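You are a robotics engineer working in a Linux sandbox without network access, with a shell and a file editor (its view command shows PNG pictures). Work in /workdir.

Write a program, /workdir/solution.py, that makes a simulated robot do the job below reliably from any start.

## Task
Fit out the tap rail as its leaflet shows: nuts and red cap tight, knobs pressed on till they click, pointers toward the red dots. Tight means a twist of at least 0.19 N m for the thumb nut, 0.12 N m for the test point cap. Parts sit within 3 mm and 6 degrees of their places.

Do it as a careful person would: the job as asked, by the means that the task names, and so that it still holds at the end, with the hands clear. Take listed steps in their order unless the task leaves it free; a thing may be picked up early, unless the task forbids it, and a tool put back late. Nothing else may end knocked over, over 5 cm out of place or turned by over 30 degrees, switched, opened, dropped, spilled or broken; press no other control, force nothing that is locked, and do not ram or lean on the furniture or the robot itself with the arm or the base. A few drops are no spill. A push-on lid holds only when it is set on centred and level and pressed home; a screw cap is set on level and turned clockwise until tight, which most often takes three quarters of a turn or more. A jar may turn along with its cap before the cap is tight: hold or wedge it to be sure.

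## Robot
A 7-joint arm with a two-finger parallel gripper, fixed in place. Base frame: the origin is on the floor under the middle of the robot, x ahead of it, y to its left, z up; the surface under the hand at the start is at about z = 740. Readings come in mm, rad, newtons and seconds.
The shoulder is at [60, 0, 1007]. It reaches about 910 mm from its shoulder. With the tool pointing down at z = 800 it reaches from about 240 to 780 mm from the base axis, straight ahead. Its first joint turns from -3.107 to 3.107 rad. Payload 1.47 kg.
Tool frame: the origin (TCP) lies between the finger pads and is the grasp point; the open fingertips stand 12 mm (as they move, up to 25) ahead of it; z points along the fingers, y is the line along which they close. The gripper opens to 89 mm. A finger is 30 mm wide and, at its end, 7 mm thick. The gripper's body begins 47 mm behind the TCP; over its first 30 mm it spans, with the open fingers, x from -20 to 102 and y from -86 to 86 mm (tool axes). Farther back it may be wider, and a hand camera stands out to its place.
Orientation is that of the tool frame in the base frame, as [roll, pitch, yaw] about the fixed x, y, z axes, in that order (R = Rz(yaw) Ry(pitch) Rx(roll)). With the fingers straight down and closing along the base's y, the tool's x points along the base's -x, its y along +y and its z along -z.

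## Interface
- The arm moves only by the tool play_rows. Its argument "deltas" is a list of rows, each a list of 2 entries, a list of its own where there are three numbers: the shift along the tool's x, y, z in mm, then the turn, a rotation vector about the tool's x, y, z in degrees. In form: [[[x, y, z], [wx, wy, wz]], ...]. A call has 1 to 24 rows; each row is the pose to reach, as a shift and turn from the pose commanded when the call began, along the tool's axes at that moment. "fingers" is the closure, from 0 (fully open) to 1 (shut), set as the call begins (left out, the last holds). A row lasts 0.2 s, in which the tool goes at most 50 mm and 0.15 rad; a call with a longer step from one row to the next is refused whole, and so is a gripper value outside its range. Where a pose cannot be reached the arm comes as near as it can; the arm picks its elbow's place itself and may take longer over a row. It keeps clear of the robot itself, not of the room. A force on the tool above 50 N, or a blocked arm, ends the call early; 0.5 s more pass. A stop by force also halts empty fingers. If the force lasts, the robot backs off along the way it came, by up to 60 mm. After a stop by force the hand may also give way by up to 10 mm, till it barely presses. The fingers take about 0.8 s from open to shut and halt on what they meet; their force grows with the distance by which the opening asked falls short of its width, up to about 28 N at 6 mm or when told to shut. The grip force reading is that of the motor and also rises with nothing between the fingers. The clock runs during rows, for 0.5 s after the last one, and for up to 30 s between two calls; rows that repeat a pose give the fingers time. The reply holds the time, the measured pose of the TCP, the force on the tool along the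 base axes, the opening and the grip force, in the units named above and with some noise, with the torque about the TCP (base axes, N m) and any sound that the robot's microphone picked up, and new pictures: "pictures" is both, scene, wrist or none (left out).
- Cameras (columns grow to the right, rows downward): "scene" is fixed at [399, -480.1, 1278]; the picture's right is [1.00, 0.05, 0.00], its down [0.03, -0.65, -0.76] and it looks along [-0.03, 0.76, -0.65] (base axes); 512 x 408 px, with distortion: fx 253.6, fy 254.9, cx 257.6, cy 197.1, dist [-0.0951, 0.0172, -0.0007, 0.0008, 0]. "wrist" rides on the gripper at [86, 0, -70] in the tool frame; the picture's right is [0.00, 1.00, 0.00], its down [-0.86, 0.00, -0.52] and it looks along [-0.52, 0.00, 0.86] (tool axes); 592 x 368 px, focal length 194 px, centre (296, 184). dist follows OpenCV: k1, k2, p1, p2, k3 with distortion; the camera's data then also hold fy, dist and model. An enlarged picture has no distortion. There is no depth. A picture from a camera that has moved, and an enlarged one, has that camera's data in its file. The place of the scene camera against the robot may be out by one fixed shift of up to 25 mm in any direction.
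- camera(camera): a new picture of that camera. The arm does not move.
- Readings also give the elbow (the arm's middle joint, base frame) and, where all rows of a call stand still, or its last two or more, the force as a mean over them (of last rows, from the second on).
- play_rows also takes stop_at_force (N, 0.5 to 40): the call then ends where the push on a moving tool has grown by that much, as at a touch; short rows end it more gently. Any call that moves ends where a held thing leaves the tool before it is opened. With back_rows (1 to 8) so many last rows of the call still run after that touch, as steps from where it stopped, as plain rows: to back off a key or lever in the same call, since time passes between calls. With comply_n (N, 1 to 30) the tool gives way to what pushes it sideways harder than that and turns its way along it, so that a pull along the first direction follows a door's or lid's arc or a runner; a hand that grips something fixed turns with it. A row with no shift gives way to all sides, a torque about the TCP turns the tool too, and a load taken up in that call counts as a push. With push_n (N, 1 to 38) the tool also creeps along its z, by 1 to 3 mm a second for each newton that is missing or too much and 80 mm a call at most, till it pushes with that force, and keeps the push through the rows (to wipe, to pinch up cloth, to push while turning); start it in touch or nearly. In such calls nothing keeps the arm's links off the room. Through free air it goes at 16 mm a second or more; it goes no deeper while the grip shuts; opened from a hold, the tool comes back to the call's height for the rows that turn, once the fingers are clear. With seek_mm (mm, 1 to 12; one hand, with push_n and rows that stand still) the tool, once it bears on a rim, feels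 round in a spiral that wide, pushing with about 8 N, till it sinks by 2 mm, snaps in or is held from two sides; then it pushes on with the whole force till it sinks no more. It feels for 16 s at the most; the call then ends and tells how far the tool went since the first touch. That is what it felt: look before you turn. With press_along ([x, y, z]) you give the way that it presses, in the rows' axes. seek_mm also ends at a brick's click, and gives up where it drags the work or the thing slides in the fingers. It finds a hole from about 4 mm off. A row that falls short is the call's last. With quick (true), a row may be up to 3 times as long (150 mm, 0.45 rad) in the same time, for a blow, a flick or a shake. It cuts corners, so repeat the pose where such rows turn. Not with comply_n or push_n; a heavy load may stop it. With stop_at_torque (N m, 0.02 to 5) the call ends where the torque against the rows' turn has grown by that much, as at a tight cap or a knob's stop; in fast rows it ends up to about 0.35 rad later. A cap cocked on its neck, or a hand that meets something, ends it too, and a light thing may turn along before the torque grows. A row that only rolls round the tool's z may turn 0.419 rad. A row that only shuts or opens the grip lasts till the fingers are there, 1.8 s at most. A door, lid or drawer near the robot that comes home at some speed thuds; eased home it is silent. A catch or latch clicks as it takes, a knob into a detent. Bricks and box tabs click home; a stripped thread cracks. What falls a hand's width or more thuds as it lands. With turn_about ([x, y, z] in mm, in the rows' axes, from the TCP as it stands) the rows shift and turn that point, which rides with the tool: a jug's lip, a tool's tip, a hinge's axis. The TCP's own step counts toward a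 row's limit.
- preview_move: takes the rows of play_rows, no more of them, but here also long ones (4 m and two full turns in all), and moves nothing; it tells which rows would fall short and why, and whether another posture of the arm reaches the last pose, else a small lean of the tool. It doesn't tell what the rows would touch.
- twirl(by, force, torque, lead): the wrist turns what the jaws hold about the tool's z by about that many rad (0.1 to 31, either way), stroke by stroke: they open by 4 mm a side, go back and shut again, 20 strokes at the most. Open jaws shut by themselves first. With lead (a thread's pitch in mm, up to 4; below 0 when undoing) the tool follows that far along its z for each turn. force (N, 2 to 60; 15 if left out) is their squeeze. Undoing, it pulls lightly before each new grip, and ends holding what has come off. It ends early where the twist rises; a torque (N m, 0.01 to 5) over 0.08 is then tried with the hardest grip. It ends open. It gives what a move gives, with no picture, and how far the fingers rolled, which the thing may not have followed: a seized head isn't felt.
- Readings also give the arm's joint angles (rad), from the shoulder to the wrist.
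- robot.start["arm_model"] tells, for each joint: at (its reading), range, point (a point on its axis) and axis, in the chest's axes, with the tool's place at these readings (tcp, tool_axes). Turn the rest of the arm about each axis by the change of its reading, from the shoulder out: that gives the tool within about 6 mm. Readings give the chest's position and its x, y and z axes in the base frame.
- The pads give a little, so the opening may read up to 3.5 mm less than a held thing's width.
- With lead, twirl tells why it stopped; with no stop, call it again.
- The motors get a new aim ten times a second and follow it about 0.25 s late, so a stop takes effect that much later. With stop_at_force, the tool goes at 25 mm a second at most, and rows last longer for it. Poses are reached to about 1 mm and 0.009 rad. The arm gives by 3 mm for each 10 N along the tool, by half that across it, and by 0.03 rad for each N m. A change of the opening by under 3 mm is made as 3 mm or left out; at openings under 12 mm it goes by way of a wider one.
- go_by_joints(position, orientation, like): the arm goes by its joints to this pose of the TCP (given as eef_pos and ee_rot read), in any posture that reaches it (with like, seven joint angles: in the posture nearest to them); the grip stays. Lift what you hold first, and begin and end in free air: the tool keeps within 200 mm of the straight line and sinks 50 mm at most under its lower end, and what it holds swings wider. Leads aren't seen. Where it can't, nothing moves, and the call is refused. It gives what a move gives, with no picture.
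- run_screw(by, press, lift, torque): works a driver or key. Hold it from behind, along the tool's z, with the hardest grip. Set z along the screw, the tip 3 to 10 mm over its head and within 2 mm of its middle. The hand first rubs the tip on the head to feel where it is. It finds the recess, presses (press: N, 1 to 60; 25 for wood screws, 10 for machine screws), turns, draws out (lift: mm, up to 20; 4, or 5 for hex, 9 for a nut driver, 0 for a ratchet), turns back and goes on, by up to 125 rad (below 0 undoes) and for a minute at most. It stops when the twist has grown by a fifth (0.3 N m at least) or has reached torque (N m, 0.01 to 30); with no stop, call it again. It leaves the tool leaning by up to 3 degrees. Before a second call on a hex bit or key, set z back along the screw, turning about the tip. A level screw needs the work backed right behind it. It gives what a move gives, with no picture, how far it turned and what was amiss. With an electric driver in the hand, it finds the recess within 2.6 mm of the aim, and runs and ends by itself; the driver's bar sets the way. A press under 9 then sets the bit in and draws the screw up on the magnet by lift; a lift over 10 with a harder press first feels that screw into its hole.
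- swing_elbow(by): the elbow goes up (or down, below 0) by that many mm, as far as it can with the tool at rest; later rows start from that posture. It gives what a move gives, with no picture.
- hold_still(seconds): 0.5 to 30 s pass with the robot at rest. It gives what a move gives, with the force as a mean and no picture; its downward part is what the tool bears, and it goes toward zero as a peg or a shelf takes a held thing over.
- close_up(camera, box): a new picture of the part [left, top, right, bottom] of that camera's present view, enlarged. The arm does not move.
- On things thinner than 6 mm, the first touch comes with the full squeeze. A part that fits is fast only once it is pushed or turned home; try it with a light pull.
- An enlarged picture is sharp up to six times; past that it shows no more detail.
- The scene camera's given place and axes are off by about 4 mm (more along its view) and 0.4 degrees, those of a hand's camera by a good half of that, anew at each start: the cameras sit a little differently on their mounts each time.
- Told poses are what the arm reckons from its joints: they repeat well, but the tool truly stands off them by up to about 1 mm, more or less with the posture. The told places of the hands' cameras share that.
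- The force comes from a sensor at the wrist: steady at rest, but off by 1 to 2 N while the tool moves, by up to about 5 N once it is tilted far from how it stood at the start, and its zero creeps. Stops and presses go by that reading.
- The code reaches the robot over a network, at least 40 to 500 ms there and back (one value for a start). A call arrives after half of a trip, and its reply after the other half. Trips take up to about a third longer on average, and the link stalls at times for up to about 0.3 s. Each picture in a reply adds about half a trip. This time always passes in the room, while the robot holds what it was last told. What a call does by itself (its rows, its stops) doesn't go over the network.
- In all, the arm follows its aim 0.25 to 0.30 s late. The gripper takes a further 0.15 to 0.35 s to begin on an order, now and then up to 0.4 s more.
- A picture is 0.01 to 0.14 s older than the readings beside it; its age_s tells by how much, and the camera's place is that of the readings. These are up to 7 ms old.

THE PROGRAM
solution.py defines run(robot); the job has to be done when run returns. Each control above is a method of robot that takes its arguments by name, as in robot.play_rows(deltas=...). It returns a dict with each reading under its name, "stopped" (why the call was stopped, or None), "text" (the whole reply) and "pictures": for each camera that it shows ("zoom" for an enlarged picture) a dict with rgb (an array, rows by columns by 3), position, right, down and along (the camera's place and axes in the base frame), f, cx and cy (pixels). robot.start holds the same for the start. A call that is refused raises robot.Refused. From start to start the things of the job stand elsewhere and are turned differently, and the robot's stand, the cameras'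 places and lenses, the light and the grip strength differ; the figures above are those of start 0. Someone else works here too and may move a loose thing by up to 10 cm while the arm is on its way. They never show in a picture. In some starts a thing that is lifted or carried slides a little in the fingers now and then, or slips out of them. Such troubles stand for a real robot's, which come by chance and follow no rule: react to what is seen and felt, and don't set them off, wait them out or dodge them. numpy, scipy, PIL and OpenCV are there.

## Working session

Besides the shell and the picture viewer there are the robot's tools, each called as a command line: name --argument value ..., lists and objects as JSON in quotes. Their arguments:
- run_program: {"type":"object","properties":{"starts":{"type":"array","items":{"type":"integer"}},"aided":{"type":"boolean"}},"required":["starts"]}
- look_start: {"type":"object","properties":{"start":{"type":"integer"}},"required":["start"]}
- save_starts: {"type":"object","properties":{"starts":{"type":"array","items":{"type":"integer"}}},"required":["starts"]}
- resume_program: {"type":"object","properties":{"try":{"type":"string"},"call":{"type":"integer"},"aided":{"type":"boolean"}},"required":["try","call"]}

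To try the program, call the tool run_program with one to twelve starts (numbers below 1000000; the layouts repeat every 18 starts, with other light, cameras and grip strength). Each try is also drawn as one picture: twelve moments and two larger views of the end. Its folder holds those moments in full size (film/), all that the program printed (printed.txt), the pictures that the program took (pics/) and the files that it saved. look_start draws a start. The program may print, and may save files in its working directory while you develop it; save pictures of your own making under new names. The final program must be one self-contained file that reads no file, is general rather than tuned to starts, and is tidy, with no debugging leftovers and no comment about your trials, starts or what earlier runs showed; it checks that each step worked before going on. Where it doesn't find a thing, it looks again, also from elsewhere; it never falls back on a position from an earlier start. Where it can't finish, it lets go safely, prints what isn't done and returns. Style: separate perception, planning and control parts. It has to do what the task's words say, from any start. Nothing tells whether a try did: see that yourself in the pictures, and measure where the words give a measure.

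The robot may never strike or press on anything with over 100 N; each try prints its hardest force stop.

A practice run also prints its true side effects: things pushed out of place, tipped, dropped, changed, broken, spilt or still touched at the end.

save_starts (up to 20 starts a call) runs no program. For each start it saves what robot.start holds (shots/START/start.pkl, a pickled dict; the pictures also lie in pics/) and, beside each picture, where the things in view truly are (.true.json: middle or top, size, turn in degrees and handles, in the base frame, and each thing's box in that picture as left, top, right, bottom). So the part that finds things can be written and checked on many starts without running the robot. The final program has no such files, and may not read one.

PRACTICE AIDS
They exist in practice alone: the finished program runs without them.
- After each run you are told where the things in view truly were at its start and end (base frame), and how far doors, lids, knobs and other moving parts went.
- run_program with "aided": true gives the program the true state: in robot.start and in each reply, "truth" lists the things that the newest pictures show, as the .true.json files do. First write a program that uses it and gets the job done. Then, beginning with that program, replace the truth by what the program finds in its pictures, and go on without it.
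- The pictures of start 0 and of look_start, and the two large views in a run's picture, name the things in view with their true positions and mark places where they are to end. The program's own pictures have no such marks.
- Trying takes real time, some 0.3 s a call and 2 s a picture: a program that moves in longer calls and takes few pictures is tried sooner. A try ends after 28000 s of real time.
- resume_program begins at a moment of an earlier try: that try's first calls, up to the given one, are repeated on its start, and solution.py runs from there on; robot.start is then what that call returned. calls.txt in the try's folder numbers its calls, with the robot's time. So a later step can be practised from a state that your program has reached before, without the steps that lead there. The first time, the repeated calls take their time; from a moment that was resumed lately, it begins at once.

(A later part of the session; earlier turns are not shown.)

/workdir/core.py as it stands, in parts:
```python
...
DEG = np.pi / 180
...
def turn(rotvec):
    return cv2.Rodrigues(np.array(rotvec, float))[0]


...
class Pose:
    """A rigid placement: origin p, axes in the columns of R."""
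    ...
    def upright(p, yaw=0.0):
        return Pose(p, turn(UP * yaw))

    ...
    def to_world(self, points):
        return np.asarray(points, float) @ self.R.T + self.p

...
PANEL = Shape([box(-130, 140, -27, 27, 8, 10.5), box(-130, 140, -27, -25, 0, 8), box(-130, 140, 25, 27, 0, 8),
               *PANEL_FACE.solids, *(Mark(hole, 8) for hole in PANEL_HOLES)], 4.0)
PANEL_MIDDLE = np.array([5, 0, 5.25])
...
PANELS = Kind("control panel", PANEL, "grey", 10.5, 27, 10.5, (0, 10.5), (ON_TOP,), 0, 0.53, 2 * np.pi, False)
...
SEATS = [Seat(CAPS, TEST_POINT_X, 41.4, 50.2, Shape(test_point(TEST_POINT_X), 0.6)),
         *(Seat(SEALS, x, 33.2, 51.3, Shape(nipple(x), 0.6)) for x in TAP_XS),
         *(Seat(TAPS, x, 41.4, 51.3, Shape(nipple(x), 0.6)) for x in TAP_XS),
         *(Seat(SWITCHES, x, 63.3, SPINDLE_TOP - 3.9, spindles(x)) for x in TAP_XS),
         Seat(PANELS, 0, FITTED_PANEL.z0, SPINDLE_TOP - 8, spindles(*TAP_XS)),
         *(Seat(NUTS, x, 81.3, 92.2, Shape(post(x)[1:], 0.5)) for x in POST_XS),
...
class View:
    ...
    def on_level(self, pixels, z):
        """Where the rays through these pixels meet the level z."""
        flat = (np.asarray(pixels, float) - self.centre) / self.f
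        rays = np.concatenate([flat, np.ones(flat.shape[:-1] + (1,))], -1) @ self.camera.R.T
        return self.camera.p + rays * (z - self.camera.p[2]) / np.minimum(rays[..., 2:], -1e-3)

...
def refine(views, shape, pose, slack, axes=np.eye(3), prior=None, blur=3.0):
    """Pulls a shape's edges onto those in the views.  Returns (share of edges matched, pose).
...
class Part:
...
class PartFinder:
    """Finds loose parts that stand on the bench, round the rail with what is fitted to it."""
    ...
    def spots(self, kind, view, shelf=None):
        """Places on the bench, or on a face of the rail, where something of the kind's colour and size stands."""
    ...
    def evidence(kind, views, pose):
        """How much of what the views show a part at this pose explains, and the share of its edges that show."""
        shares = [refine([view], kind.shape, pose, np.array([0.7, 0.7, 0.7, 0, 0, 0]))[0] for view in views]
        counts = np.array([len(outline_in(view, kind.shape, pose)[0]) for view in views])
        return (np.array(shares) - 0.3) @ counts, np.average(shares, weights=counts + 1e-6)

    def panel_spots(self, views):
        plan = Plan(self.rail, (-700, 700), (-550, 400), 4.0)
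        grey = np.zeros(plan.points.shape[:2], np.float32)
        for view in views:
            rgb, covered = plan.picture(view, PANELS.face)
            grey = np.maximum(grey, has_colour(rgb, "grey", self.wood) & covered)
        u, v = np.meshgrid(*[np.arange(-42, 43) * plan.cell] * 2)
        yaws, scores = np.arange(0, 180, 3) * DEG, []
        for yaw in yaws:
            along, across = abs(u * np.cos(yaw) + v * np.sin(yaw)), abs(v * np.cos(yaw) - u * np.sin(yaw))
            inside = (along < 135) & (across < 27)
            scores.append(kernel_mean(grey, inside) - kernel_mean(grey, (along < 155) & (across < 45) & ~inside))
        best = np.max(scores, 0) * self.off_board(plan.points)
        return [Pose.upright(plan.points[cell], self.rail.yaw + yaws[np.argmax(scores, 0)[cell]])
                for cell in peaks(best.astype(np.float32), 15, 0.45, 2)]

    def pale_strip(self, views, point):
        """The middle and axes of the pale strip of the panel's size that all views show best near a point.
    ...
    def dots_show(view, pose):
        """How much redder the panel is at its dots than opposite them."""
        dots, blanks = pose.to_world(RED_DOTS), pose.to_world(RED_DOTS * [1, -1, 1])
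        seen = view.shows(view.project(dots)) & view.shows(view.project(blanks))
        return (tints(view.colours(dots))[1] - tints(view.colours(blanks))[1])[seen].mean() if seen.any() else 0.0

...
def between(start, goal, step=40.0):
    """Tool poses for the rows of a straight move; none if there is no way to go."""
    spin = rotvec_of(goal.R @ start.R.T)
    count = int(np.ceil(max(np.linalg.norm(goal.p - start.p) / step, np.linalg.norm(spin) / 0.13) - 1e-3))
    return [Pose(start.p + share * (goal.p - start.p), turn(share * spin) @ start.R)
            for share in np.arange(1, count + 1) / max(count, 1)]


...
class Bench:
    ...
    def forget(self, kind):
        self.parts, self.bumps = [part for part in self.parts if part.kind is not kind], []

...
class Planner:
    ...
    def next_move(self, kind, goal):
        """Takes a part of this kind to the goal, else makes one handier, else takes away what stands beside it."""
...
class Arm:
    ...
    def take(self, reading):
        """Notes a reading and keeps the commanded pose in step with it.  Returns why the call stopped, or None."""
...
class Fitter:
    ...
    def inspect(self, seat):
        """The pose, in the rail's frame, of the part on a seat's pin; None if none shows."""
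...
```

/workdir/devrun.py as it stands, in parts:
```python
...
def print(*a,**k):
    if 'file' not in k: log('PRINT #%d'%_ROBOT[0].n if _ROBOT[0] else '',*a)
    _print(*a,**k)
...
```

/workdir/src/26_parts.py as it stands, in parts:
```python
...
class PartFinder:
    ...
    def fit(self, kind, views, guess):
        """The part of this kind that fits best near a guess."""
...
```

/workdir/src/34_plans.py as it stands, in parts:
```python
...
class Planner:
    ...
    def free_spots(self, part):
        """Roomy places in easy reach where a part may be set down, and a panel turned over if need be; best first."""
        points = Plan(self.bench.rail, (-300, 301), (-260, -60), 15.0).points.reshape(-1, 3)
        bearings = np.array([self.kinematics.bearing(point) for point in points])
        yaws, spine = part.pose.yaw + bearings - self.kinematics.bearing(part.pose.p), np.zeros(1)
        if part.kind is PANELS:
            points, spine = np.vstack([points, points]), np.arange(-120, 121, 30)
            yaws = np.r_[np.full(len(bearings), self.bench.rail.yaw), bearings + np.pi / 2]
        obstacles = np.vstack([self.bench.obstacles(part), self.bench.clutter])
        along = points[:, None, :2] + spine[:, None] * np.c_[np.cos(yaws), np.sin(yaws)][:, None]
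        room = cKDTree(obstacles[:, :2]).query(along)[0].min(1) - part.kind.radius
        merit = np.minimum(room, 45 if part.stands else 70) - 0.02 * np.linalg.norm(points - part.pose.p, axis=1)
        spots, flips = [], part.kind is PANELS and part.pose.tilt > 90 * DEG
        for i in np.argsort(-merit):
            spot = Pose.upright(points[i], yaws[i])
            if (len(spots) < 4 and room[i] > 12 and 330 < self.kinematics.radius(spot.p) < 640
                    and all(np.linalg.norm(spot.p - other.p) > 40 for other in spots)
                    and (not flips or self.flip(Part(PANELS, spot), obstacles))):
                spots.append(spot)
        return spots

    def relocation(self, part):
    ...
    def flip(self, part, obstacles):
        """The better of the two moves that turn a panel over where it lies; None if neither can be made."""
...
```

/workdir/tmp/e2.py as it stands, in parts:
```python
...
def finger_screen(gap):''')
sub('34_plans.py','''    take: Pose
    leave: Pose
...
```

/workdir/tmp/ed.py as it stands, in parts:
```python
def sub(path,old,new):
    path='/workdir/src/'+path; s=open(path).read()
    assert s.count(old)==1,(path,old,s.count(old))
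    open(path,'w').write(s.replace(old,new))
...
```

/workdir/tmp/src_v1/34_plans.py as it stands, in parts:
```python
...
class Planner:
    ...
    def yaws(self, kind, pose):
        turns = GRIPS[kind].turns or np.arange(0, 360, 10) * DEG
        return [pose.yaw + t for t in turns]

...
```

```bash
cd /workdir; cat tmp/t6.py; echo ------; cat exp.py; echo ------; cat tmp/exp_case.py; echo -----; cat devrun.py; echo ----; cat tmp/pv.py; cat tmp/pc.py; cat mkexp mkcore py
```

```text
from tmp.pc import *
import re,pickle
V=solution.views_of('076_start92'); f=fitter_of('076_start92',10); b=f.bench; F=f.handler.scout.finder
ex=[(int(m.group(1)),np.array([float(m.group(2)),float(m.group(3)),b.level]),float(m.group(4))) for m in re.finditer(r'examine #(\d+) control panel \[\s*(\S+)\s+(\S+)\s*\] -> (\S+)',open('runs/076_start92/log.txt').read())]
cases=[]
for n,p,s in ex:
    vs=[V[k] for k in sorted(V) if n-12<k<=n and abs(V[k].f-194*1.6)<25]
    prev=max([m for m,_,_ in ex if m<n],default=0)
    vs=[V[k] for k in sorted(V) if max(prev,n-13)<k<=n and abs(V[k].f/V[n].f-1)<.02]
    for v in vs: v.screens=v.screens[:1]+[(b.assembly(),b.rail)]
    cases.append((n,p,s,vs))
if __name__=='__main__':
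    ims=[];lab=[]
    for n,p,s,vs in cases:
        if n in (1565,1577):
            part=F.examine_panel(vs,p); print(n,len(vs),part.score,part.pose.to_world(PANEL_MIDDLE),part.pose.R[:,2])
            for v in vs: ims.append(overlay(v,PANEL,part.pose,size=(400,260))); lab.append(n)
    sheet(ims,4,'tmp/a.png',lab)
    print([(n,s) for n,p,s,vs in cases if n>1340 and np.hypot(p[0]-125,p[1]+580)<120])
------
PLAN=[(-66,0,14),(-55,6,16),(84,0,14),(-100,12,22),(60,0,75),(-30,0,125),(20,15,125)]
def place(f,y,yaw,z):
    h,arm,b=f.handler,f.arm,f.bench
    seat=SEATS[10]
    for _ in range(4):
        try:
            h.fetch(PANELS,b.rail@seat.pose)
            goal=b.rail@Pose.upright([0,y,z],yaw*DEG)
            tool=h.tool_for(goal,h.move.leave)
            while hand_clearance(b.obstacles(),tool,64)<2: tool=tool.raised(4)
            log('PLACE',y,yaw,z,'at',(tool@h.in_hand).p[2]-b.level)
            h.travel(tool); arm.set_gap(62); arm.rest(6); return
        except Setback as e:
            print('in test',e); h.back_off()
def run(robot):
    R=_ROBOT[0]=Spy(robot); _LOG[0]=open('log.txt','w'); _T0[0]=_time.time()
    globals()['RESUME']=('055_start92',10)
    f=resumed(R)
    for way in PLAN:
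        try:
            place(f,*way); f.handler.back_off()
        except Setback as e: print('Stopped',e)
    for seat in SEATS[10:]:
        try: f.complete(seat)
        except Setback as e: print('Stopped',e); break
    f.handler.back_off(); f.handler.scout.rise()
------
import glob
def run(robot):
    R=_ROBOT[0]=Spy(robot); _LOG[0]=open('log.txt','w'); _T0[0]=_time.time()
    f=min((load(p)[0] for p in glob.glob('/workdir/runs/0[5-7]*/case.pkl')),key=lambda f:np.linalg.norm(f.arm.pose.p-robot.start['eef_pos'])+abs(f.arm.reading['time']-robot.start['time']))
    log('case',f.arm.reading['time'],robot.start['time'])
    f.arm.take(robot.start); f.handler.move=None
    go=f.arm.go; feel=Arm.feel
    def spy_feel(self,goal,step,force=4.0):
        r=feel(self,goal,step,force)
        if force==15:
            log('   arc',lean_of(self.pose),self.pose.p[2]-f.bench.level,self.force,self.gap,self.squeeze)
            robot.close_up(camera='scene',box=BOX)
        return r
    Arm.feel=spy_feel
    zf=Arm.zero_force
    def spy_zero(self):
        if isinstance(f.handler.move,Flip): log('   hanging',self.force,self.reading['ft_torque'],self.joints); robot.close_up(camera='scene',box=BOX)
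        zf(self)
    Arm.zero_force=spy_zero
    sc=View(robot.start['pictures']['scene']) if 'scene' in robot.start['pictures'] else None
    globals()['BOX']=[0,0,512,408]
    f.bench.forget(PANELS)
    f.handler.scout.recover(PANELS,f.bench.rail.p)
    try: f.complete(SEATS[10])
    except Setback as e: print('Stopped',e)
    f.handler.back_off(); f.handler.scout.rise()
-----


# ---- development harness ----
import pickle, os, io, time as _time
np.set_printoptions(precision=2, suppress=True, linewidth=170)
_ROBOT=[None]; _LOG=[None]
class _P(pickle.Pickler):
    def persistent_id(self, o):
        if o is _ROBOT[0] and o is not None: return 'robot'
        for i,k in enumerate(KINDS):
            if o is k: return 'k%d'%i
        for i,k in enumerate(SEATS):
            if o is k: return 's%d'%i
        if isinstance(o,type) and globals().get(o.__name__) is o and o.__module__==__name__: return 'c'+o.__name__
class _U(pickle.Unpickler):
    def persistent_load(self, i):
        return _ROBOT[0] if i=='robot' else {'k':KINDS,'s':SEATS}[i[0]][int(i[1:])] if i[0] in 'ks' else globals()[i[1:]]
def dump(o,name):
    with open(name,'wb') as f: _P(f).dump(o)
def load(name): return _U(open(name,'rb')).load()
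def log(*a):
    if _LOG[0]: print(*[round(float(x),2) if isinstance(x,(float,np.floating)) else x for x in a],file=_LOG[0],flush=True)
class Spy:
    def __init__(s,robot,n=0): s._r=robot; s.start=robot.start; s.Refused=robot.Refused; s.n=n; s.t=0
    def __getattr__(s,name):
        f=getattr(s._r,name)
        def g(**k):
            try: r=f(**k)
            except s.Refused as e:
                s.n+=1; log('    REFUSED',name,str(e)[:150]); raise
            s.n+=1; s.t=r.get('time',s.t)
            st=r.get('stopped')
            if st and 'as was asked' not in st and 'torque asked' not in st: log('    STOP #%d'%s.n,name,st[:200])
            if r.get('heard'): log('    HEARD #%d'%s.n,r['heard'])
            if 'seek_mm' in k: log('    SEEK',r['text'].split('chest axes')[1].split('\n',1)[1:])
            return r
        return g
def _wrap(owner,name,show):
    f=owner[name] if isinstance(owner,dict) else getattr(owner,name)
    def g(*a,**k):
        r=f(*a,**k)
        if _LOG[0] and (name!='feel' or r): log('  ',name,*show(r,*a,**k))
        return r
    if isinstance(owner,dict): owner[name]=g
    else: setattr(owner,name,g)
def lean_of(T): return round(np.degrees(np.arctan2(T.R[2,0],-T.R[2,2])))
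_G=globals(); _LV=[0]
def _held(r,v,k,e):
    s,p=refine([v],k.shape,r[1],np.array([3,1,3,.1,.1,0 if k.turned else .05]),r[1].R)
    d=e.inverse()@p
    return r[0],v.tool.R.T@(r[1].p-e.p),wrap(r[1].yaw-e.yaw)/DEG,'| free',s,v.tool.R.T@(p.p-e.p),v.tool.R.T@rotvec_of(p.R@e.R.T)/DEG
_wrap(_G,'sight_held',_held)
_wrap(_G,'sight_pin',lambda r,v,a,p,rail:(r.p-rail.p,))
_wrap(_G,'sight_seated',lambda r,v,s,rail:(r[0],r[1].p-s.pose.p,r[1].yaw/DEG))
_wrap(_G,'calibrate',lambda r,v,rail:(len(v),r[1].p,r[1].yaw/DEG,r[2]))
_wrap(_G,'fit_rail',lambda r,v,g:(r[0],r[1].p))
def _parts(b): return ['%s %.2f %.0f,%.0f;'%(p.kind.name[:7],p.score,*p.pose.p[:2]) for p in b.parts]
_wrap(Scout,'survey',lambda r,s,n:(n,*_parts(s.bench)))
_wrap(Scout,'look_at',lambda r,s,p:(p.kind.name,p.pose.p[:2],'->',*((r[1].score,r[1].pose.p-p.pose.p,wrap(r[1].pose.yaw-p.pose.yaw,p.kind.period or 1e-9)/DEG) if r[1] else ('GONE',))))
_wrap(Planner,'next_move',lambda r,s,k,g:('none',) if r is None else (type(r).__name__,r.part.kind.name,'direct' if r.goal is g else 'RELOCATE to %s'%r.goal.p,'tilt',round(r.part.pose.tilt/DEG),'->',round(r.goal.tilt/DEG),'grip %.0f+%.0f'%(r.grip.width,r.grip.room),'lean',lean_of(r.take),'->',lean_of(r.leave),'clear',hand_clearance(s.bench.obstacles(r.part),r.take,r.grip.width+r.grip.room),hand_clearance(s.bench.clutter,r.take,r.grip.width+r.grip.room)))
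_wrap(Handler,'grasp',lambda r,s,m,v:('gap',s.arm.gap,s.arm.reading['gripper_force'],s.in_hand.p,'foot z',(m.take@s.in_hand).p[2]-s.bench.level))
_wrap(PartFinder,'examine',lambda r,s,k,v,p:('#%d'%_ROBOT[0].n,k.name,p[:2],'->',r.score,r.middle,'axis',r.pose.R[:,2]))
_wrap(Handler,'turn_over',lambda r,s,t:('#%d'%_ROBOT[0].n,))
_wrap(Handler,'put_down',lambda r,s,t:('#%d'%_ROBOT[0].n,))
_wrap(Handler,'holds_something',lambda r,s:(r,s.arm.gap))
_wrap(Handler,'travel',lambda r,s,g:(s.arm.joints,)) if 0 else None
_wrap(Arm,'feel',lambda r,s,g,*a:('met at',s.pose.p-g.p,s.force,np.array(s.reading['ft_torque']))) if os.environ.get('FEEL','1') else None
_wrap(Arm,'press',lambda r,s,f,fl,till_click=False:(f,'over floor',r-fl,'left',s.force))
_wrap(Arm,'twist',lambda r,s,t:(r,))
_wrap(Arm,'twirl',lambda r,s,*a:(r[1],(r[0] or '')[:30],s.pose.p[2]))
_wrap(Fitter,'insert',lambda r,s,seat,h:(r.p-seat.pose.p,))
_complete=Fitter.complete
def complete(self,seat):
    i=SEATS.index(seat); R=_ROBOT[0]
    self.handler.scout.scene=None
    dump((self,R.n),'ck%d.pkl'%i); log('SEAT',i,seat.name,'call',R.n,'t',R.t,'real',round(_time.time()-_T0[0]),'j',self.arm.joints)
    _complete(self,seat)
Fitter.complete=complete
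_print=print
def print(*a,**k):
    if 'file' not in k: log('PRINT #%d'%_ROBOT[0].n if _ROBOT[0] else '',*a)
    _print(*a,**k)
_look=HandCamera.look
def look_and_keep(self,target,zoom):
    v=_look(self,target,zoom)
    with open('views.pkl','ab') as f: _P(f).dump((_ROBOT[0].n,cv2.imencode('.png',v.rgb)[1],v.camera,v.tool,v.f,v.centre,self.arm.gap))
    return v
HandCamera.look=look_and_keep
def views_of(run):
    f=open('/workdir/runs/%s/views.pkl'%run,'rb'); out={}
    while True:
        try: n,rgb,cam,tool,fl,c,gap=_U(f).load()
        except EOFError: return out
        v=View(dict(rgb=cv2.imdecode(rgb,1),f=fl,cx=c[0]+.5,cy=c[1]+.5),cam,tool); v.screens=[(finger_screen(gap),tool)]; v.gap=gap; out[n]=v
_run=run; _T0=[0]; RESUME=None; LAST=19
def resumed(R):
    fitter,R.n=load('/workdir/runs/%s/ck%d.pkl'%RESUME)
    if not hasattr(fitter.bench,'fallen'): fitter.bench.fallen=set()
    if not hasattr(fitter.bench,'bumps'): fitter.bench.bumps=[]
    fitter.handler.scout.misses=[]
    return fitter
def run(robot):
    R=_ROBOT[0]=Spy(robot); _LOG[0]=open('log.txt','w'); _T0[0]=_time.time()
    if not RESUME or not robot.start['time']: return _run(R)
    fitter=resumed(R)
    try:
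        for seat in SEATS[RESUME[1]:LAST]: fitter.complete(seat)
    except Setback as e: print('Stopped',e)
    fitter.handler.back_off(); fitter.handler.scout.rise()
----
from dev import *
import json,sys,solution
from solution import *
def fitter_of(run,i):
    solution._ROBOT[0]=object()
    return solution.load('/workdir/runs/%s/ck%d.pkl'%(run,i))[0]
import builtins; print=builtins.print
from tmp.pv import *
import glob
solution._ROBOT[0]=object()
def case(n): return solution.load(glob.glob('/workdir/runs/%03d_*/case.pkl'%n)[0])
#!/bin/bash
cd /workdir; ./mkcore; cat core.py devrun.py exp.py > solution.py; python3 -c "import solution"
#!/bin/bash
cd /workdir; cat src/[0-4]*.py > core.py
#!/bin/bash
PYTHONPATH=/workdir:$PYTHONPATH exec python3 "$@"
```

```bash
cd /workdir; cat > tmp/e.py <<'EOF'
from tmp.ed import *
sub('34_plans.py','''                    and (not flips or self.flip(Part(PANELS, spot), obstacles))):
                spots.append(spot)
        return spots
''','''                    and (not flips or self.suits_flip(part, spot, obstacles))):
                spots.append(spot)
        return spots

    def suits_flip(self, part, spot, obstacles):
        """Whether a spot is a new one for a panel, and lets it be turned over even if it comes to lie a little off."""
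        return (np.linalg.norm(spot.p - part.pose.p) > 30
                and all(self.flip(Part(PANELS, spot @ Pose([x, 0, 0])), obstacles) for x in (2, -12)))
''')
EOF
cat tmp/ed.py; ./py tmp/e.py; ./mkexp
cat > tmp/t7.py <<'EOF'
from tmp.t6 import *
import time
for n,p,s,vs in cases:
    if n in (1565,1577):
        strip=F.pale_strip(vs,p); print(n,len(vs),strip.p,strip.R[:,2])
        for roll in (-30,-20,-10,0,10,20,30):
            best=[]
            for half_turn in np.pi*np.vstack([np.zeros(3),np.eye(3)]):
                pose=strip@Pose(R=turn([roll*DEG,0,0])@turn(half_turn))@Pose(-PANEL_MIDDLE)
                for blur in (8,4):
                    _,pose=refine(vs,PANEL,pose,np.array([6,6,6,.15,.05,.05]),pose.R,blur=blur)
                w,sc=F.evidence(PANELS,vs,pose)
                best.append((round(w+300*F.dots_show(vs[0],pose)),round(sc,2),round(pose.tilt/DEG),pose.to_world(PANEL_MIDDLE).round().tolist()))
            print('  ',roll,sorted(best,reverse=True)[:2])
EOF
time ./py tmp/t7.py
```

```text
def sub(path,old,new):
    path='/workdir/src/'+path; s=open(path).read()
    assert s.count(old)==1,(path,old,s.count(old))
    open(path,'w').write(s.replace(old,new))
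def between(path,a,b,new):
    path='/workdir/src/'+path; s=open(path).read(); assert s.count(a)==1,(path,a,s.count(a)); i=s.index(a); j=s.index(b,i) if b else len(s)
    open(path,'w').write(s[:i]+new+s[j:])
1565 4 [ 124.75 -578.16  814.31] [-0.   -0.63  0.78]
   -30 [(789, np.float64(0.58), 53, [123.0, -581.0, 814.0]), (492, np.float64(0.46), 130, [123.0, -580.0, 815.0])]
   -20 [(788, np.float64(0.58), 53, [123.0, -581.0, 814.0]), (493, np.float64(0.46), 130, [123.0, -580.0, 815.0])]
   -10 [(788, np.float64(0.58), 53, [123.0, -581.0, 814.0]), (494, np.float64(0.46), 130, [123.0, -580.0, 815.0])]
   0 [(660, np.float64(0.52), 41, [123.0, -578.0, 811.0]), (489, np.float64(0.46), 131, [123.0, -580.0, 815.0])]
   10 [(660, np.float64(0.52), 41, [123.0, -578.0, 811.0]), (404, np.float64(0.48), 41, [122.0, -578.0, 811.0])]
   20 [(660, np.float64(0.52), 41, [123.0, -578.0, 811.0]), (404, np.float64(0.48), 41, [122.0, -578.0, 811.0])]
   30 [(660, np.float64(0.52), 41, [123.0, -578.0, 811.0]), (404, np.float64(0.48), 41, [122.0, -578.0, 811.0])]
1577 4 [ 123.99 -577.99  811.24] [-0.03 -0.51  0.86]
   -30 [(757, np.float64(0.57), 53, [123.0, -581.0, 815.0]), (438, np.float64(0.48), 53, [123.0, -581.0, 814.0])]
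   -20 [(758, np.float64(0.57), 53, [123.0, -581.0, 815.0]), (567, np.float64(0.49), 130, [123.0, -580.0, 814.0])]
   -10 [(650, np.float64(0.53), 42, [122.0, -578.0, 811.0]), (534, np.float64(0.48), 130, [123.0, -580.0, 814.0])]
   0 [(652, np.float64(0.54), 42, [123.0, -577.0, 811.0]), (429, np.float64(0.49), 42, [123.0, -577.0, 811.0])]
   10 [(652, np.float64(0.54), 42, [123.0, -577.0, 811.0]), (430, np.float64(0.49), 42, [123.0, -577.0, 811.0])]
   20 [(618, np.float64(0.52), 42, [123.0, -578.0, 811.0]), (314, np.float64(0.44), 41, [123.0, -578.0, 810.0])]
   30 [(197, np.float64(0.35), 30, [123.0, -578.0, 809.0]), (49, np.float64(0.32), 147, [123.0, -580.0, 811.0])]
real	2m39.360s
user	2m39.920s
sys	0m0.984s
```

```bash
cd /workdir; cat src/20_view.py | sed -n 1,190p
```

```text
# =============================================================================
# Perception
# =============================================================================


def told_pose(picture):
    axes = np.c_[picture["right"], picture["down"], picture["along"]]
    return Pose(picture["position"], Rotation.from_matrix(axes).as_matrix())


class View:
    """A picture with the pose of its camera (x right, y down, z along the view).

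    screens lists the shapes, with their poses, that stand in front of what is looked for.
    """

    def __init__(self, picture, camera=None, tool=None):
        self.rgb = np.asarray(picture["rgb"])
        self.camera, self.tool = camera or told_pose(picture), tool
        self.f = picture["f"]
        self.centre = np.array([picture["cx"], picture["cy"]]) - 0.5
        self.size = np.array(self.rgb.shape[1::-1])
        self.screens = []

    def project(self, points):
        local = self.camera.to_local(points)
        return self.centre + self.f * local[..., :2] / np.maximum(local[..., 2:], 1.0)

    def shows(self, pixels, border=3):
        return ((pixels > border) & (pixels < self.size - 1 - border)).all(-1)

    def on_level(self, pixels, z):
        """Where the rays through these pixels meet the level z."""
        flat = (np.asarray(pixels, float) - self.centre) / self.f
        rays = np.concatenate([flat, np.ones(flat.shape[:-1] + (1,))], -1) @ self.camera.R.T
        return self.camera.p + rays * (z - self.camera.p[2]) / np.minimum(rays[..., 2:], -1e-3)

    def colours(self, points):
        return sample(self.smooth, self.project(points))

    @cached_property
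    def smooth(self):
        return cv2.GaussianBlur(self.rgb.astype(np.float32), (0, 0), 1.2)

    @cached_property
    def edges(self):
        return EdgeMap(self.rgb)


def sample(image, pixels):
    """Bilinear samples of an image at pixels of any shape."""
    shape = pixels.shape[:-1]
    flat = pixels.reshape(-1, 2).astype(np.float32)
    padded = np.resize(flat, (-(-len(flat) // 1024) * 1024, 2)).reshape(-1, 1024, 2)
    values = cv2.remap(image, padded, None, cv2.INTER_LINEAR, borderMode=cv2.BORDER_REPLICATE)
    return values.reshape((-1,) + image.shape[2:])[:len(flat)].reshape(shape + image.shape[2:])


class EdgeMap:
    """Colour gradients of a picture, in units of its grain."""

    BINS = 12
    CLEAR = 4.0

    def __init__(self, rgb):
        image = cv2.GaussianBlur(np.sqrt(rgb.astype(np.float32) + 6), (0, 0), 1.1)
        self.gx = cv2.Sobel(image, cv2.CV_32F, 1, 0)
        self.gy = cv2.Sobel(image, cv2.CV_32F, 0, 1)
        grain = np.percentile(np.sqrt((self.gx ** 2 + self.gy ** 2).sum(2)), 40) + 0.1
        self.gx /= grain
        self.gy /= grain
        self._maps = {}

    def strength(self, across, along):
        """0 to 1: how clearly a gradient marks an edge that runs the expected way."""
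        clear = np.maximum(across - 2 * along, 0)
        return clear / (clear + self.CLEAR ** 2)

    def crossings(self, pixels, normals, reach, keep=5):
        """The edges met along each normal: their offsets in pixels and their strengths."""
        offsets = np.arange(-reach - 1, reach + 1.1, 0.5)
        tangents = np.c_[-normals[:, 1], normals[:, 0]]
        line = pixels[:, None] + normals[:, None] * offsets[:, None]
        strip = line[:, :, None] + tangents[:, None, None] * np.array([-2.0, 0, 2])[:, None]
        gx, gy = sample(self.gx, strip).mean(2), sample(self.gy, strip).mean(2)
        nx, ny = normals[:, 0, None, None], normals[:, 1, None, None]
        across = ((gx * nx + gy * ny) ** 2).sum(2)
        along = ((gy * nx - gx * ny) ** 2).sum(2)
        before, here, after = across[:, :-2], across[:, 1:-1], across[:, 2:]
        weight = self.strength(here, along[:, 1:-1]) * ((here > before) & (here >= after))
        where = offsets[1:-1] + 0.25 * (after - before) / np.maximum(2 * here - before - after, 1e-6)
        best = np.argsort(-weight, 1)[:, :keep]
        return np.take_along_axis(where, best, 1), np.take_along_axis(weight, best, 1)

    def by_direction(self, blur):
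        """One map of nearby edge strength for each direction of the normal."""
        if blur not in self._maps:
            maps = []
            disc = cv2.getStructuringElement(cv2.MORPH_ELLIPSE, (2 * blur - 1, 2 * blur - 1))
            for angle in np.arange(self.BINS) * np.pi / self.BINS:
                c, s = np.float32(np.cos(angle)), np.float32(np.sin(angle))
                plain = self.strength(((self.gx * c + self.gy * s) ** 2).sum(2),
                                      ((self.gy * c - self.gx * s) ** 2).sum(2))
                maps.append(cv2.GaussianBlur(cv2.dilate(plain, disc), (0, 0), 0.7 * blur))
            self._maps[blur] = np.pad(np.array(maps), ((0, 0), (1, 1), (1, 1)))
        return self._maps[blur]


def outline_in(view, shape, pose, coarseness=1.0):
    """A shape's visible edge points (in its frame), their pixels and the normals there."""
    points, tangents = shape.visible_edges(pose.to_local(view.camera.p), coarseness)
    world = pose.to_world(points)
    pixels = view.project(world)
    along = unit(view.project(pose.to_world(points + 0.1 * tangents)) - pixels)
    keep = view.shows(pixels)
    for screen, place in view.screens:
        keep &= ~screen.hides(place.to_local(world), place.to_local(view.camera.p), -0.5)
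    return points[keep], pixels[keep], np.c_[-along[:, 1], along[:, 0]][keep]


def search(views, shape, poses, shifts):
    """Tries each pose with each shift.  Returns (score, pose) of each pose's best shift, best first."""
    spacing = np.sort(np.linalg.norm(shifts - shifts[len(shifts) // 2], axis=1))[min(1, len(shifts) - 1)]
    results = []
    for pose in poses:
        hits = [np.zeros((len(shifts), 0))]
        for view in views:
            scale = view.f / np.linalg.norm(poses[0].p - view.camera.p)
            maps = view.edges.by_direction(int(np.clip(round(0.5 * spacing * scale), 1, 6)))
            points, _, normals = outline_in(view, shape, pose, 1.5)
            bins = np.round(np.arctan2(normals[:, 1], normals[:, 0]) / np.pi * EdgeMap.BINS).astype(int)
            pixels = view.project(pose.to_world(points) + shifts[:, None])
            u, v = np.moveaxis(np.clip(np.round(pixels).astype(int) + 1, 0, view.size + 1), -1, 0)
            hits.append(maps[bins % EdgeMap.BINS, v, u])
        hits = np.hstack(hits)
        if hits.shape[1] >= 12:
            scores = hits.mean(1)
            results.append((scores.max(), pose.shifted(shifts[scores.argmax()])))
    return sorted(results, key=lambda result: -result[0])


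def grid(first, second, reach, step):
    """Shifts that fill a square spanned by two directions."""
    n = int(np.ceil(reach / step))
    a, b = np.meshgrid(*[np.arange(-n, n + 1) * step] * 2)
    return np.outer(a.ravel(), first) + np.outer(b.ravel(), second)


def refine(views, shape, pose, slack, axes=np.eye(3), prior=None, blur=3.0):
    """Pulls a shape's edges onto those in the views.  Returns (share of edges matched, pose).

    slack gives the spread about prior for three shifts (mm) and three turns (rad) along axes.
    """
    prior = prior or pose
    slack = np.maximum(slack, 1e-5)
    matched = 0.0
    for widths in (np.geomspace(blur, 1.5, 5), np.geomspace(1.5, 0.9, 5)):
        data = []
        for view in views:
            points, pixels, normals = outline_in(view, shape, pose)
            if len(points):
                data.append((view, points, pixels, normals,
                             *view.edges.crossings(pixels, normals, np.ceil(2.5 * widths[0]))))
        if not data:
            return 0.0, pose
        for width in widths:
            off_prior = np.r_[axes.T @ (pose.p - prior.p), axes.T @ rotvec_of(pose.R @ prior.R.T)]
            stiffness, pull, hits = np.diag(slack ** -2.0), -off_prior / slack ** 2, []
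            for view, points, pixels, normals, offsets, strengths in data:
                world = pose.to_world(points)
                now = view.project(world)
                gaps = offsets - ((now - pixels) * normals).sum(1)[:, None]
                near = strengths * np.exp(-0.5 * (gaps / width) ** 2)
                share = near / (near.sum(1, keepdims=True) + 0.25)
                nudges = [np.broadcast_to(a, world.shape) for a in axes.T]
                nudges += [np.cross(a, world - pose.p) for a in axes.T]
                jacobian = np.stack([((view.project(world + 1e-3 * n) - now) * normals).sum(1)
                                     for n in nudges], 1) / 1e-3
                trust = 0.15 / width ** 2
                stiffness = stiffness + trust * jacobian.T @ (jacobian * share.sum(1)[:, None])
                pull = pull + trust * jacobian.T @ (share * gaps).sum(1)
                hits.append((strengths * np.exp(-0.5 * (gaps / 1.5) ** 2)).max(1))
            step = np.linalg.solve(stiffness, pull)
            pose = Pose(pose.p + axes @ step[:3], turn(axes @ step[3:]) @ pose.R)
            matched = np.concatenate(hits).mean()
    return matched, pose
```

```bash
cd /workdir; cat > tmp/e.py <<'EOF'
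from tmp.ed import *
between('26_parts.py','    def examine_panel(self, views, point):','        middle = pose.to_world(PANELS.core)','''    def match_panel(self, views, strip, turns):
        """The panel's best fit to a strip that is given each of these turns.  Returns (score, pose)."""
        fits = []
        for rotvec in turns:
            pose = strip @ Pose(R=turn(rotvec)) @ Pose(-PANEL_MIDDLE)
            for blur in (8, 4):
                _, pose = refine(views, PANEL, pose, np.array([6, 6, 6, 0.15, 0.05, 0.05]), pose.R, blur=blur)
            weight, score = self.evidence(PANELS, views, pose)
            fits.append((weight + 300 * self.dots_show(views[0], pose), score, pose))
        return max(fits, key=lambda fit: fit[0])[1:]

    def examine_panel(self, views, point):
        """The panel near a point, whichever way up and on whatever it lies."""
        _, pose = self.match_panel(views, self.pale_strip(views, point), np.pi * np.vstack([np.zeros(3), np.eye(3)]))
        score, pose = self.match_panel(views, pose @ Pose(PANEL_MIDDLE), np.outer([0, -20, 20], [DEG, 0, 0]))
''')
EOF
./py tmp/e.py; ./mkexp
cat > tmp/t7.py <<'EOF'
from tmp.t6 import *
import time
from multiprocessing import Pool
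def one(i):
    n,p,s,vs=cases[i]
    part=F.examine_panel(vs,p)
    out='%d old %.2f new %.2f %s tilt %.0f'%(n,s,part.score,part.pose.to_world(PANEL_MIDDLE).round(),part.pose.tilt/DEG)
    if n in (1565,1577):
        b.forget(PANELS); b.parts.append(part); t=time.time()
        m=f.planner.next_move(PANELS,b.rail@SEATS[10].pose)
        out+='\n   move %s %.0fs'%(m and (type(m).__name__,m.grip,m.take.p,m.take.R[:,2],m.goal.p,m.goal.tilt/DEG),time.time()-t)
    return out
if __name__=='__main__':
    print(len(cases))
    with Pool(4) as P:
        for o in P.imap(one,range(len(cases))): print(o,flush=True)
EOF
nproc; time OMP_NUM_THREADS=1 ./py tmp/t7.py
```

```text
2
109
487 old 0.41 new 0.41 [ 296. -758.  746.] tilt 0
500 old 0.80 new 0.80 [ 159. -472.  750.] tilt 2
534 old 0.81 new 0.81 [ 371. -283.  746.] tilt 0
570 old 0.79 new 0.79 [ 163. -472.  753.] tilt 16
610 old 0.82 new 0.82 [ 414. -282.  746.] tilt 0
648 old 0.20 new 0.23 [  85. -412.  771.] tilt 51
681 old 0.78 new 0.78 [ 159. -623.  746.] tilt 0
709 old 0.83 new 0.83 [ 160. -662.  746.] tilt 0
745 old 0.70 new 0.70 [ 158. -444.  754.] tilt 16
784 old 0.81 new 0.81 [ 370. -284.  746.] tilt 0
822 old 0.12 new 0.27 [  31. -124.  782.] tilt 15
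855 old 0.68 new 0.68 [ 163. -645.  746.] tilt 180
891 old 0.71 new 0.71 [ 394. -283.  746.] tilt 180
932 old 0.81 new 0.81 [ 397. -284.  746.] tilt 0
968 old 0.70 new 0.70 [ 163. -454.  758.] tilt 177
1007 old 0.72 new 0.72 [ 425. -283.  746.] tilt 180
1042 old 0.71 new 0.71 [ 425. -284.  746.] tilt 180
1076 old 0.73 new 0.72 [ 425. -283.  746.] tilt 180
1110 old 0.71 new 0.73 [ 425. -283.  746.] tilt 180
1144 old 0.08 new 0.04 [ 389. -129.  755.] tilt 9
1157 old 0.10 new 0.06 [ 267. -190.  788.] tilt 20
1169 old 0.08 new 0.04 [ 391. -126.  756.] tilt 23
1202 old 0.11 new 0.11 [ 563. -815.  759.] tilt 46
1215 old 0.05 new 0.13 [ 520. -511.  828.] tilt 24
1224 old 0.29 new 0.32 [ 221. -691.  756.] tilt 18
1233 old 0.71 new 0.71 [ 200. -691.  746.] tilt 180
1266 old 0.69 new 0.71 [ 384. -287.  746.] tilt 180
1307 old 0.81 new 0.81 [ 381. -287.  746.] tilt 0
1349 old 0.12 new 0.11 [ 200. -400.  752.] tilt 16
1382 old 0.41 new 0.41 [ 296. -759.  746.] tilt 0
1392 old 0.31 new 0.32 [ 288. -744.  768.] tilt 108
1404 old 0.23 new 0.23 [-188. -582.  746.] tilt 0
1416 old 0.19 new 0.19 [-188. -459.  746.] tilt 0
1428 old 0.22 new 0.22 [-187. -297.  746.] tilt 0
1470 old 0.16 new 0.19 [ 753. -461.  746.] tilt 0
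1480 old 0.28 new 0.28 [ 291. -749.  765.] tilt 120
1490 old 0.38 new 0.42 [ 118. -761.  746.] tilt 180
1500 old 0.36 new 0.36 [  81. -761.  746.] tilt 180
1509 old 0.28 new 0.24 [-211. -762.  769.] tilt 62
1553 old 0.25 new 0.26 [-297. -188.  746.] tilt 0
1565 old 0.52 new 0.58 [ 123. -581.  814.] tilt 53
   move ('Move', Grip(width=np.float64(13.987128694505145), tips=0, room=14.0, turns=(), along=0.0, roll=0.0, ask=np.float64(0.0), lean=0.0, inset=15.0, play=np.float64(6.29742573890103)), array([ 128.29, -557.19,  863.66]), array([ 0.08, -0.19, -0.98]), array([ 419.93, -287.  ,  762.9 ]), np.float64(49.108938370724076)) 7s
1577 old 0.45 new 0.57 [ 123. -581.  815.] tilt 53
   move ('Move', Grip(width=np.float64(18.260388097036753), tips=0, room=14.0, turns=(), along=0.0, roll=0.0, ask=np.float64(0.0), lean=0.0, inset=15.0, play=np.float64(7.1520776194073505)), array([ 131.62, -564.5 ,  859.68]), array([ 0.,  0., -1.]), array([ 419.93, -287.05,  763.11]), np.float64(49.91018870847206)) 7s
1586 old 0.41 new 0.42 [ 294. -759.  746.] tilt 0
1597 old 0.31 new 0.41 [ 306. -759.  746.] tilt 0
1637 old 0.18 new 0.16 [-495. -694.  746.] tilt 0
1650 old 0.11 new 0.08 [-248. -379.  806.] tilt 36
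1662 old 0.18 new 0.19 [-188. -450.  746.] tilt 0
1674 old 0.15 new 0.16 [ 742. -464.  785.] tilt 45
1684 old 0.26 new 0.33 [ 321. -758.  749.] tilt 180
1726 old 0.23 new 0.23 [-188. -582.  746.] tilt 0
1738 old 0.19 new 0.19 [-188. -456.  746.] tilt 0
1750 old 0.22 new 0.22 [-188. -298.  746.] tilt 0
1762 old 0.26 new 0.27 [-296. -188.  746.] tilt 0
1774 old 0.14 new 0.18 [ 738. -454.  787.] tilt 65
1816 old 0.20 new 0.24 [-183. -388.  758.] tilt 45
1825 old 0.38 new 0.41 [ 110. -761.  746.] tilt 180
1835 old 0.36 new 0.36 [  82. -761.  746.] tilt 180
1844 old 0.28 new 0.28 [ -80. -772.  751.] tilt 22
Still running in the background as job /tmp/bash_jobs.1000/fcf84bc91092 (pid 14156).
```

```bash
cd /workdir; kill -- -$(cat /tmp/bash_jobs.1000/fcf84bc91092/pid); cat > tmp/t8.py <<'EOF'
from tmp.t6 import *
import inspect,textwrap
src=textwrap.dedent(inspect.getsource(PartFinder.panel_spots)).replace("return [Pose.upright(plan.points[cell], self.rail.yaw + yaws[np.argmax(scores, 0)[cell]])","return [(round(float(best[cell]),2),plan.points[cell][:2].round().tolist())")
exec(src,solution.__dict__)
print(b.rail.p)
for k in sorted(V):
    if abs(V[k].f/V[k].size[0]-194*1.8/592)<0.03 or abs(V[k].f/V[k].size[0]-194*2.4/592)<0.03:
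        if k<1600:
            v=V[k]; print(k,round(v.f),v.on_level(v.centre,b.level)[:2].round(),solution.panel_spots(F,[v]))
EOF
timeout 500 ./py tmp/t8.py
```

```text
[ 164.97 -543.04  741.12]
457 350 [ 453. -550.] [(0.68, [341.0, -749.0]), (0.68, [337.0, -749.0])]
460 350 [ 163. -548.] [(0.77, [157.0, -473.0]), (0.69, [281.0, -745.0])]
463 350 [-127. -550.] [(0.71, [-187.0, -581.0]), (0.69, [85.0, -473.0])]
466 350 [-127. -292.] [(0.54, [-295.0, -201.0]), (0.5, [-187.0, -309.0])]
469 350 [ 164. -291.] [(0.83, [165.0, -473.0])]
472 350 [ 451. -295.] []
475 467 [ 243. -453.] [(0.72, [161.0, -469.0])]
478 467 [  63. -453.] [(0.81, [165.0, -473.0])]
522 350 [ 374. -205.] [(0.9, [373.0, -281.0]), (0.9, [369.0, -281.0])]
598 350 [ 417. -205.] [(0.92, [417.0, -281.0]), (0.92, [413.0, -281.0])]
651 350 [ 453. -550.] [(0.68, [341.0, -749.0]), (0.68, [337.0, -749.0])]
654 350 [ 163. -550.] [(0.83, [161.0, -621.0]), (0.73, [281.0, -749.0])]
657 350 [-126. -550.] [(0.68, [-291.0, -473.0]), (0.68, [-187.0, -581.0])]
660 350 [-127. -291.] [(0.53, [-187.0, -309.0]), (0.51, [-187.0, -377.0])]
663 350 [ 163. -291.] []
666 350 [ 453. -294.] []
669 467 [ 242. -453.] [(0.82, [161.0, -625.0])]
672 467 [  63. -453.] [(0.88, [157.0, -621.0])]
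697 350 [ 162. -585.] [(0.88, [161.0, -661.0]), (0.88, [157.0, -661.0])]
772 350 [ 372. -205.] [(0.9, [369.0, -285.0]), (0.75, [205.0, -129.0])]
825 350 [ 452. -550.] [(0.69, [341.0, -749.0]), (0.69, [337.0, -749.0])]
828 350 [ 163. -548.] [(0.89, [161.0, -645.0]), (0.7, [277.0, -745.0])]
831 350 [-127. -550.] [(0.69, [-187.0, -581.0]), (0.69, [-291.0, -473.0])]
834 350 [-127. -291.] [(0.53, [-295.0, -201.0]), (0.5, [-387.0, -301.0])]
837 350 [ 162. -291.] []
840 350 [ 453. -295.] [(0.46, [613.0, -465.0]), (0.46, [609.0, -465.0])]
843 467 [ 243. -452.] [(0.92, [165.0, -645.0])]
846 467 [  63. -453.] [(0.87, [161.0, -641.0]), (0.87, [157.0, -641.0])]
879 350 [ 387. -204.] [(0.9, [393.0, -281.0]), (0.9, [393.0, -285.0])]
920 350 [ 392. -205.] [(0.91, [397.0, -281.0]), (0.91, [393.0, -281.0])]
995 350 [ 417. -204.] [(0.9, [425.0, -281.0]), (0.9, [425.0, -285.0])]
1030 350 [ 418. -205.] [(0.9, [425.0, -281.0]), (0.9, [425.0, -285.0])]
1064 350 [ 418. -205.] [(0.9, [425.0, -281.0]), (0.9, [425.0, -285.0])]
1098 350 [ 419. -204.] [(0.91, [425.0, -281.0]), (0.91, [425.0, -285.0])]
1132 350 [ 419. -204.] [(0.72, [257.0, -129.0]), (0.58, [385.0, -129.0])]
1172 350 [ 452. -548.] [(0.63, [341.0, -749.0]), (0.51, [473.0, -473.0])]
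1175 350 [ 163. -549.] [(0.63, [277.0, -749.0]), (0.57, [153.0, -749.0])]
1178 350 [-127. -549.] [(0.67, [-287.0, -473.0]), (0.61, [-15.0, -749.0])]
1181 350 [-126. -291.] [(0.53, [-311.0, -201.0]), (0.53, [-51.0, -377.0])]
1184 350 [ 163. -292.] [(0.52, [169.0, -201.0]), (0.52, [165.0, -201.0])]
1187 350 [ 452. -296.] [(0.54, [457.0, -493.0]), (0.49, [381.0, -389.0])]
1190 467 [ 243. -451.] [(0.62, [257.0, -645.0]), (0.62, [253.0, -645.0])]
1193 467 [  64. -451.] [(0.63, [77.0, -645.0]), (0.63, [73.0, -645.0])]
1254 350 [ 388. -205.] [(0.9, [385.0, -285.0]), (0.73, [221.0, -129.0])]
1295 350 [ 382. -210.] [(0.89, [381.0, -285.0]), (0.7, [217.0, -133.0])]
1352 350 [ 453. -550.] [(0.67, [341.0, -749.0]), (0.67, [337.0, -749.0])]
1355 350 [ 163. -549.] [(0.69, [281.0, -749.0]), (0.69, [281.0, -753.0])]
1358 350 [-127. -550.] [(0.73, [-187.0, -581.0]), (0.68, [-291.0, -473.0])]
1361 350 [-128. -291.] [(0.55, [-187.0, -309.0]), (0.51, [-295.0, -201.0])]
1364 350 [ 163. -291.] []
1367 350 [ 453. -294.] [(0.46, [613.0, -465.0]), (0.46, [609.0, -465.0])]
1370 467 [ 243. -453.] []
1373 467 [  63. -453.] [(0.59, [105.0, -597.0])]
1431 350 [ 495. -476.] [(0.46, [621.0, -469.0])]
1434 350 [ 247. -636.] [(0.51, [361.0, -833.0]), (0.49, [145.0, -865.0])]
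1437 350 [ -35. -636.] [(0.54, [77.0, -837.0]), (0.5, [-135.0, -865.0])]
1440 350 [-285. -566.] [(0.62, [-187.0, -581.0]), (0.6, [-379.0, -769.0])]
1443 350 [-284. -306.] [(0.52, [-187.0, -301.0]), (0.52, [-431.0, -409.0])]
1446 350 [ -34. -375.] [(0.57, [-179.0, -493.0]), (0.57, [-179.0, -497.0])]
1449 350 [ 226. -376.] []
1452 350 [ 476. -256.] []
1455 467 [ 167. -500.] []
1458 467 [ -13. -500.] [(0.58, [101.0, -597.0])]
1520 350 [ 453. -550.] [(0.67, [341.0, -749.0]), (0.67, [337.0, -749.0])]
1523 350 [ 162. -550.] [(0.71, [281.0, -749.0]), (0.71, [281.0, -753.0])]
1526 350 [-127. -550.] [(0.73, [-187.0, -581.0]), (0.69, [-291.0, -473.0])]
1529 350 [-128. -290.] [(0.53, [-187.0, -309.0]), (0.51, [-295.0, -201.0])]
1532 350 [ 163. -291.] []
1535 350 [ 453. -294.] [(0.45, [613.0, -465.0]), (0.45, [609.0, -465.0])]
1538 467 [ 244. -453.] []
1541 467 [  63. -452.] [(0.59, [105.0, -597.0])]
```

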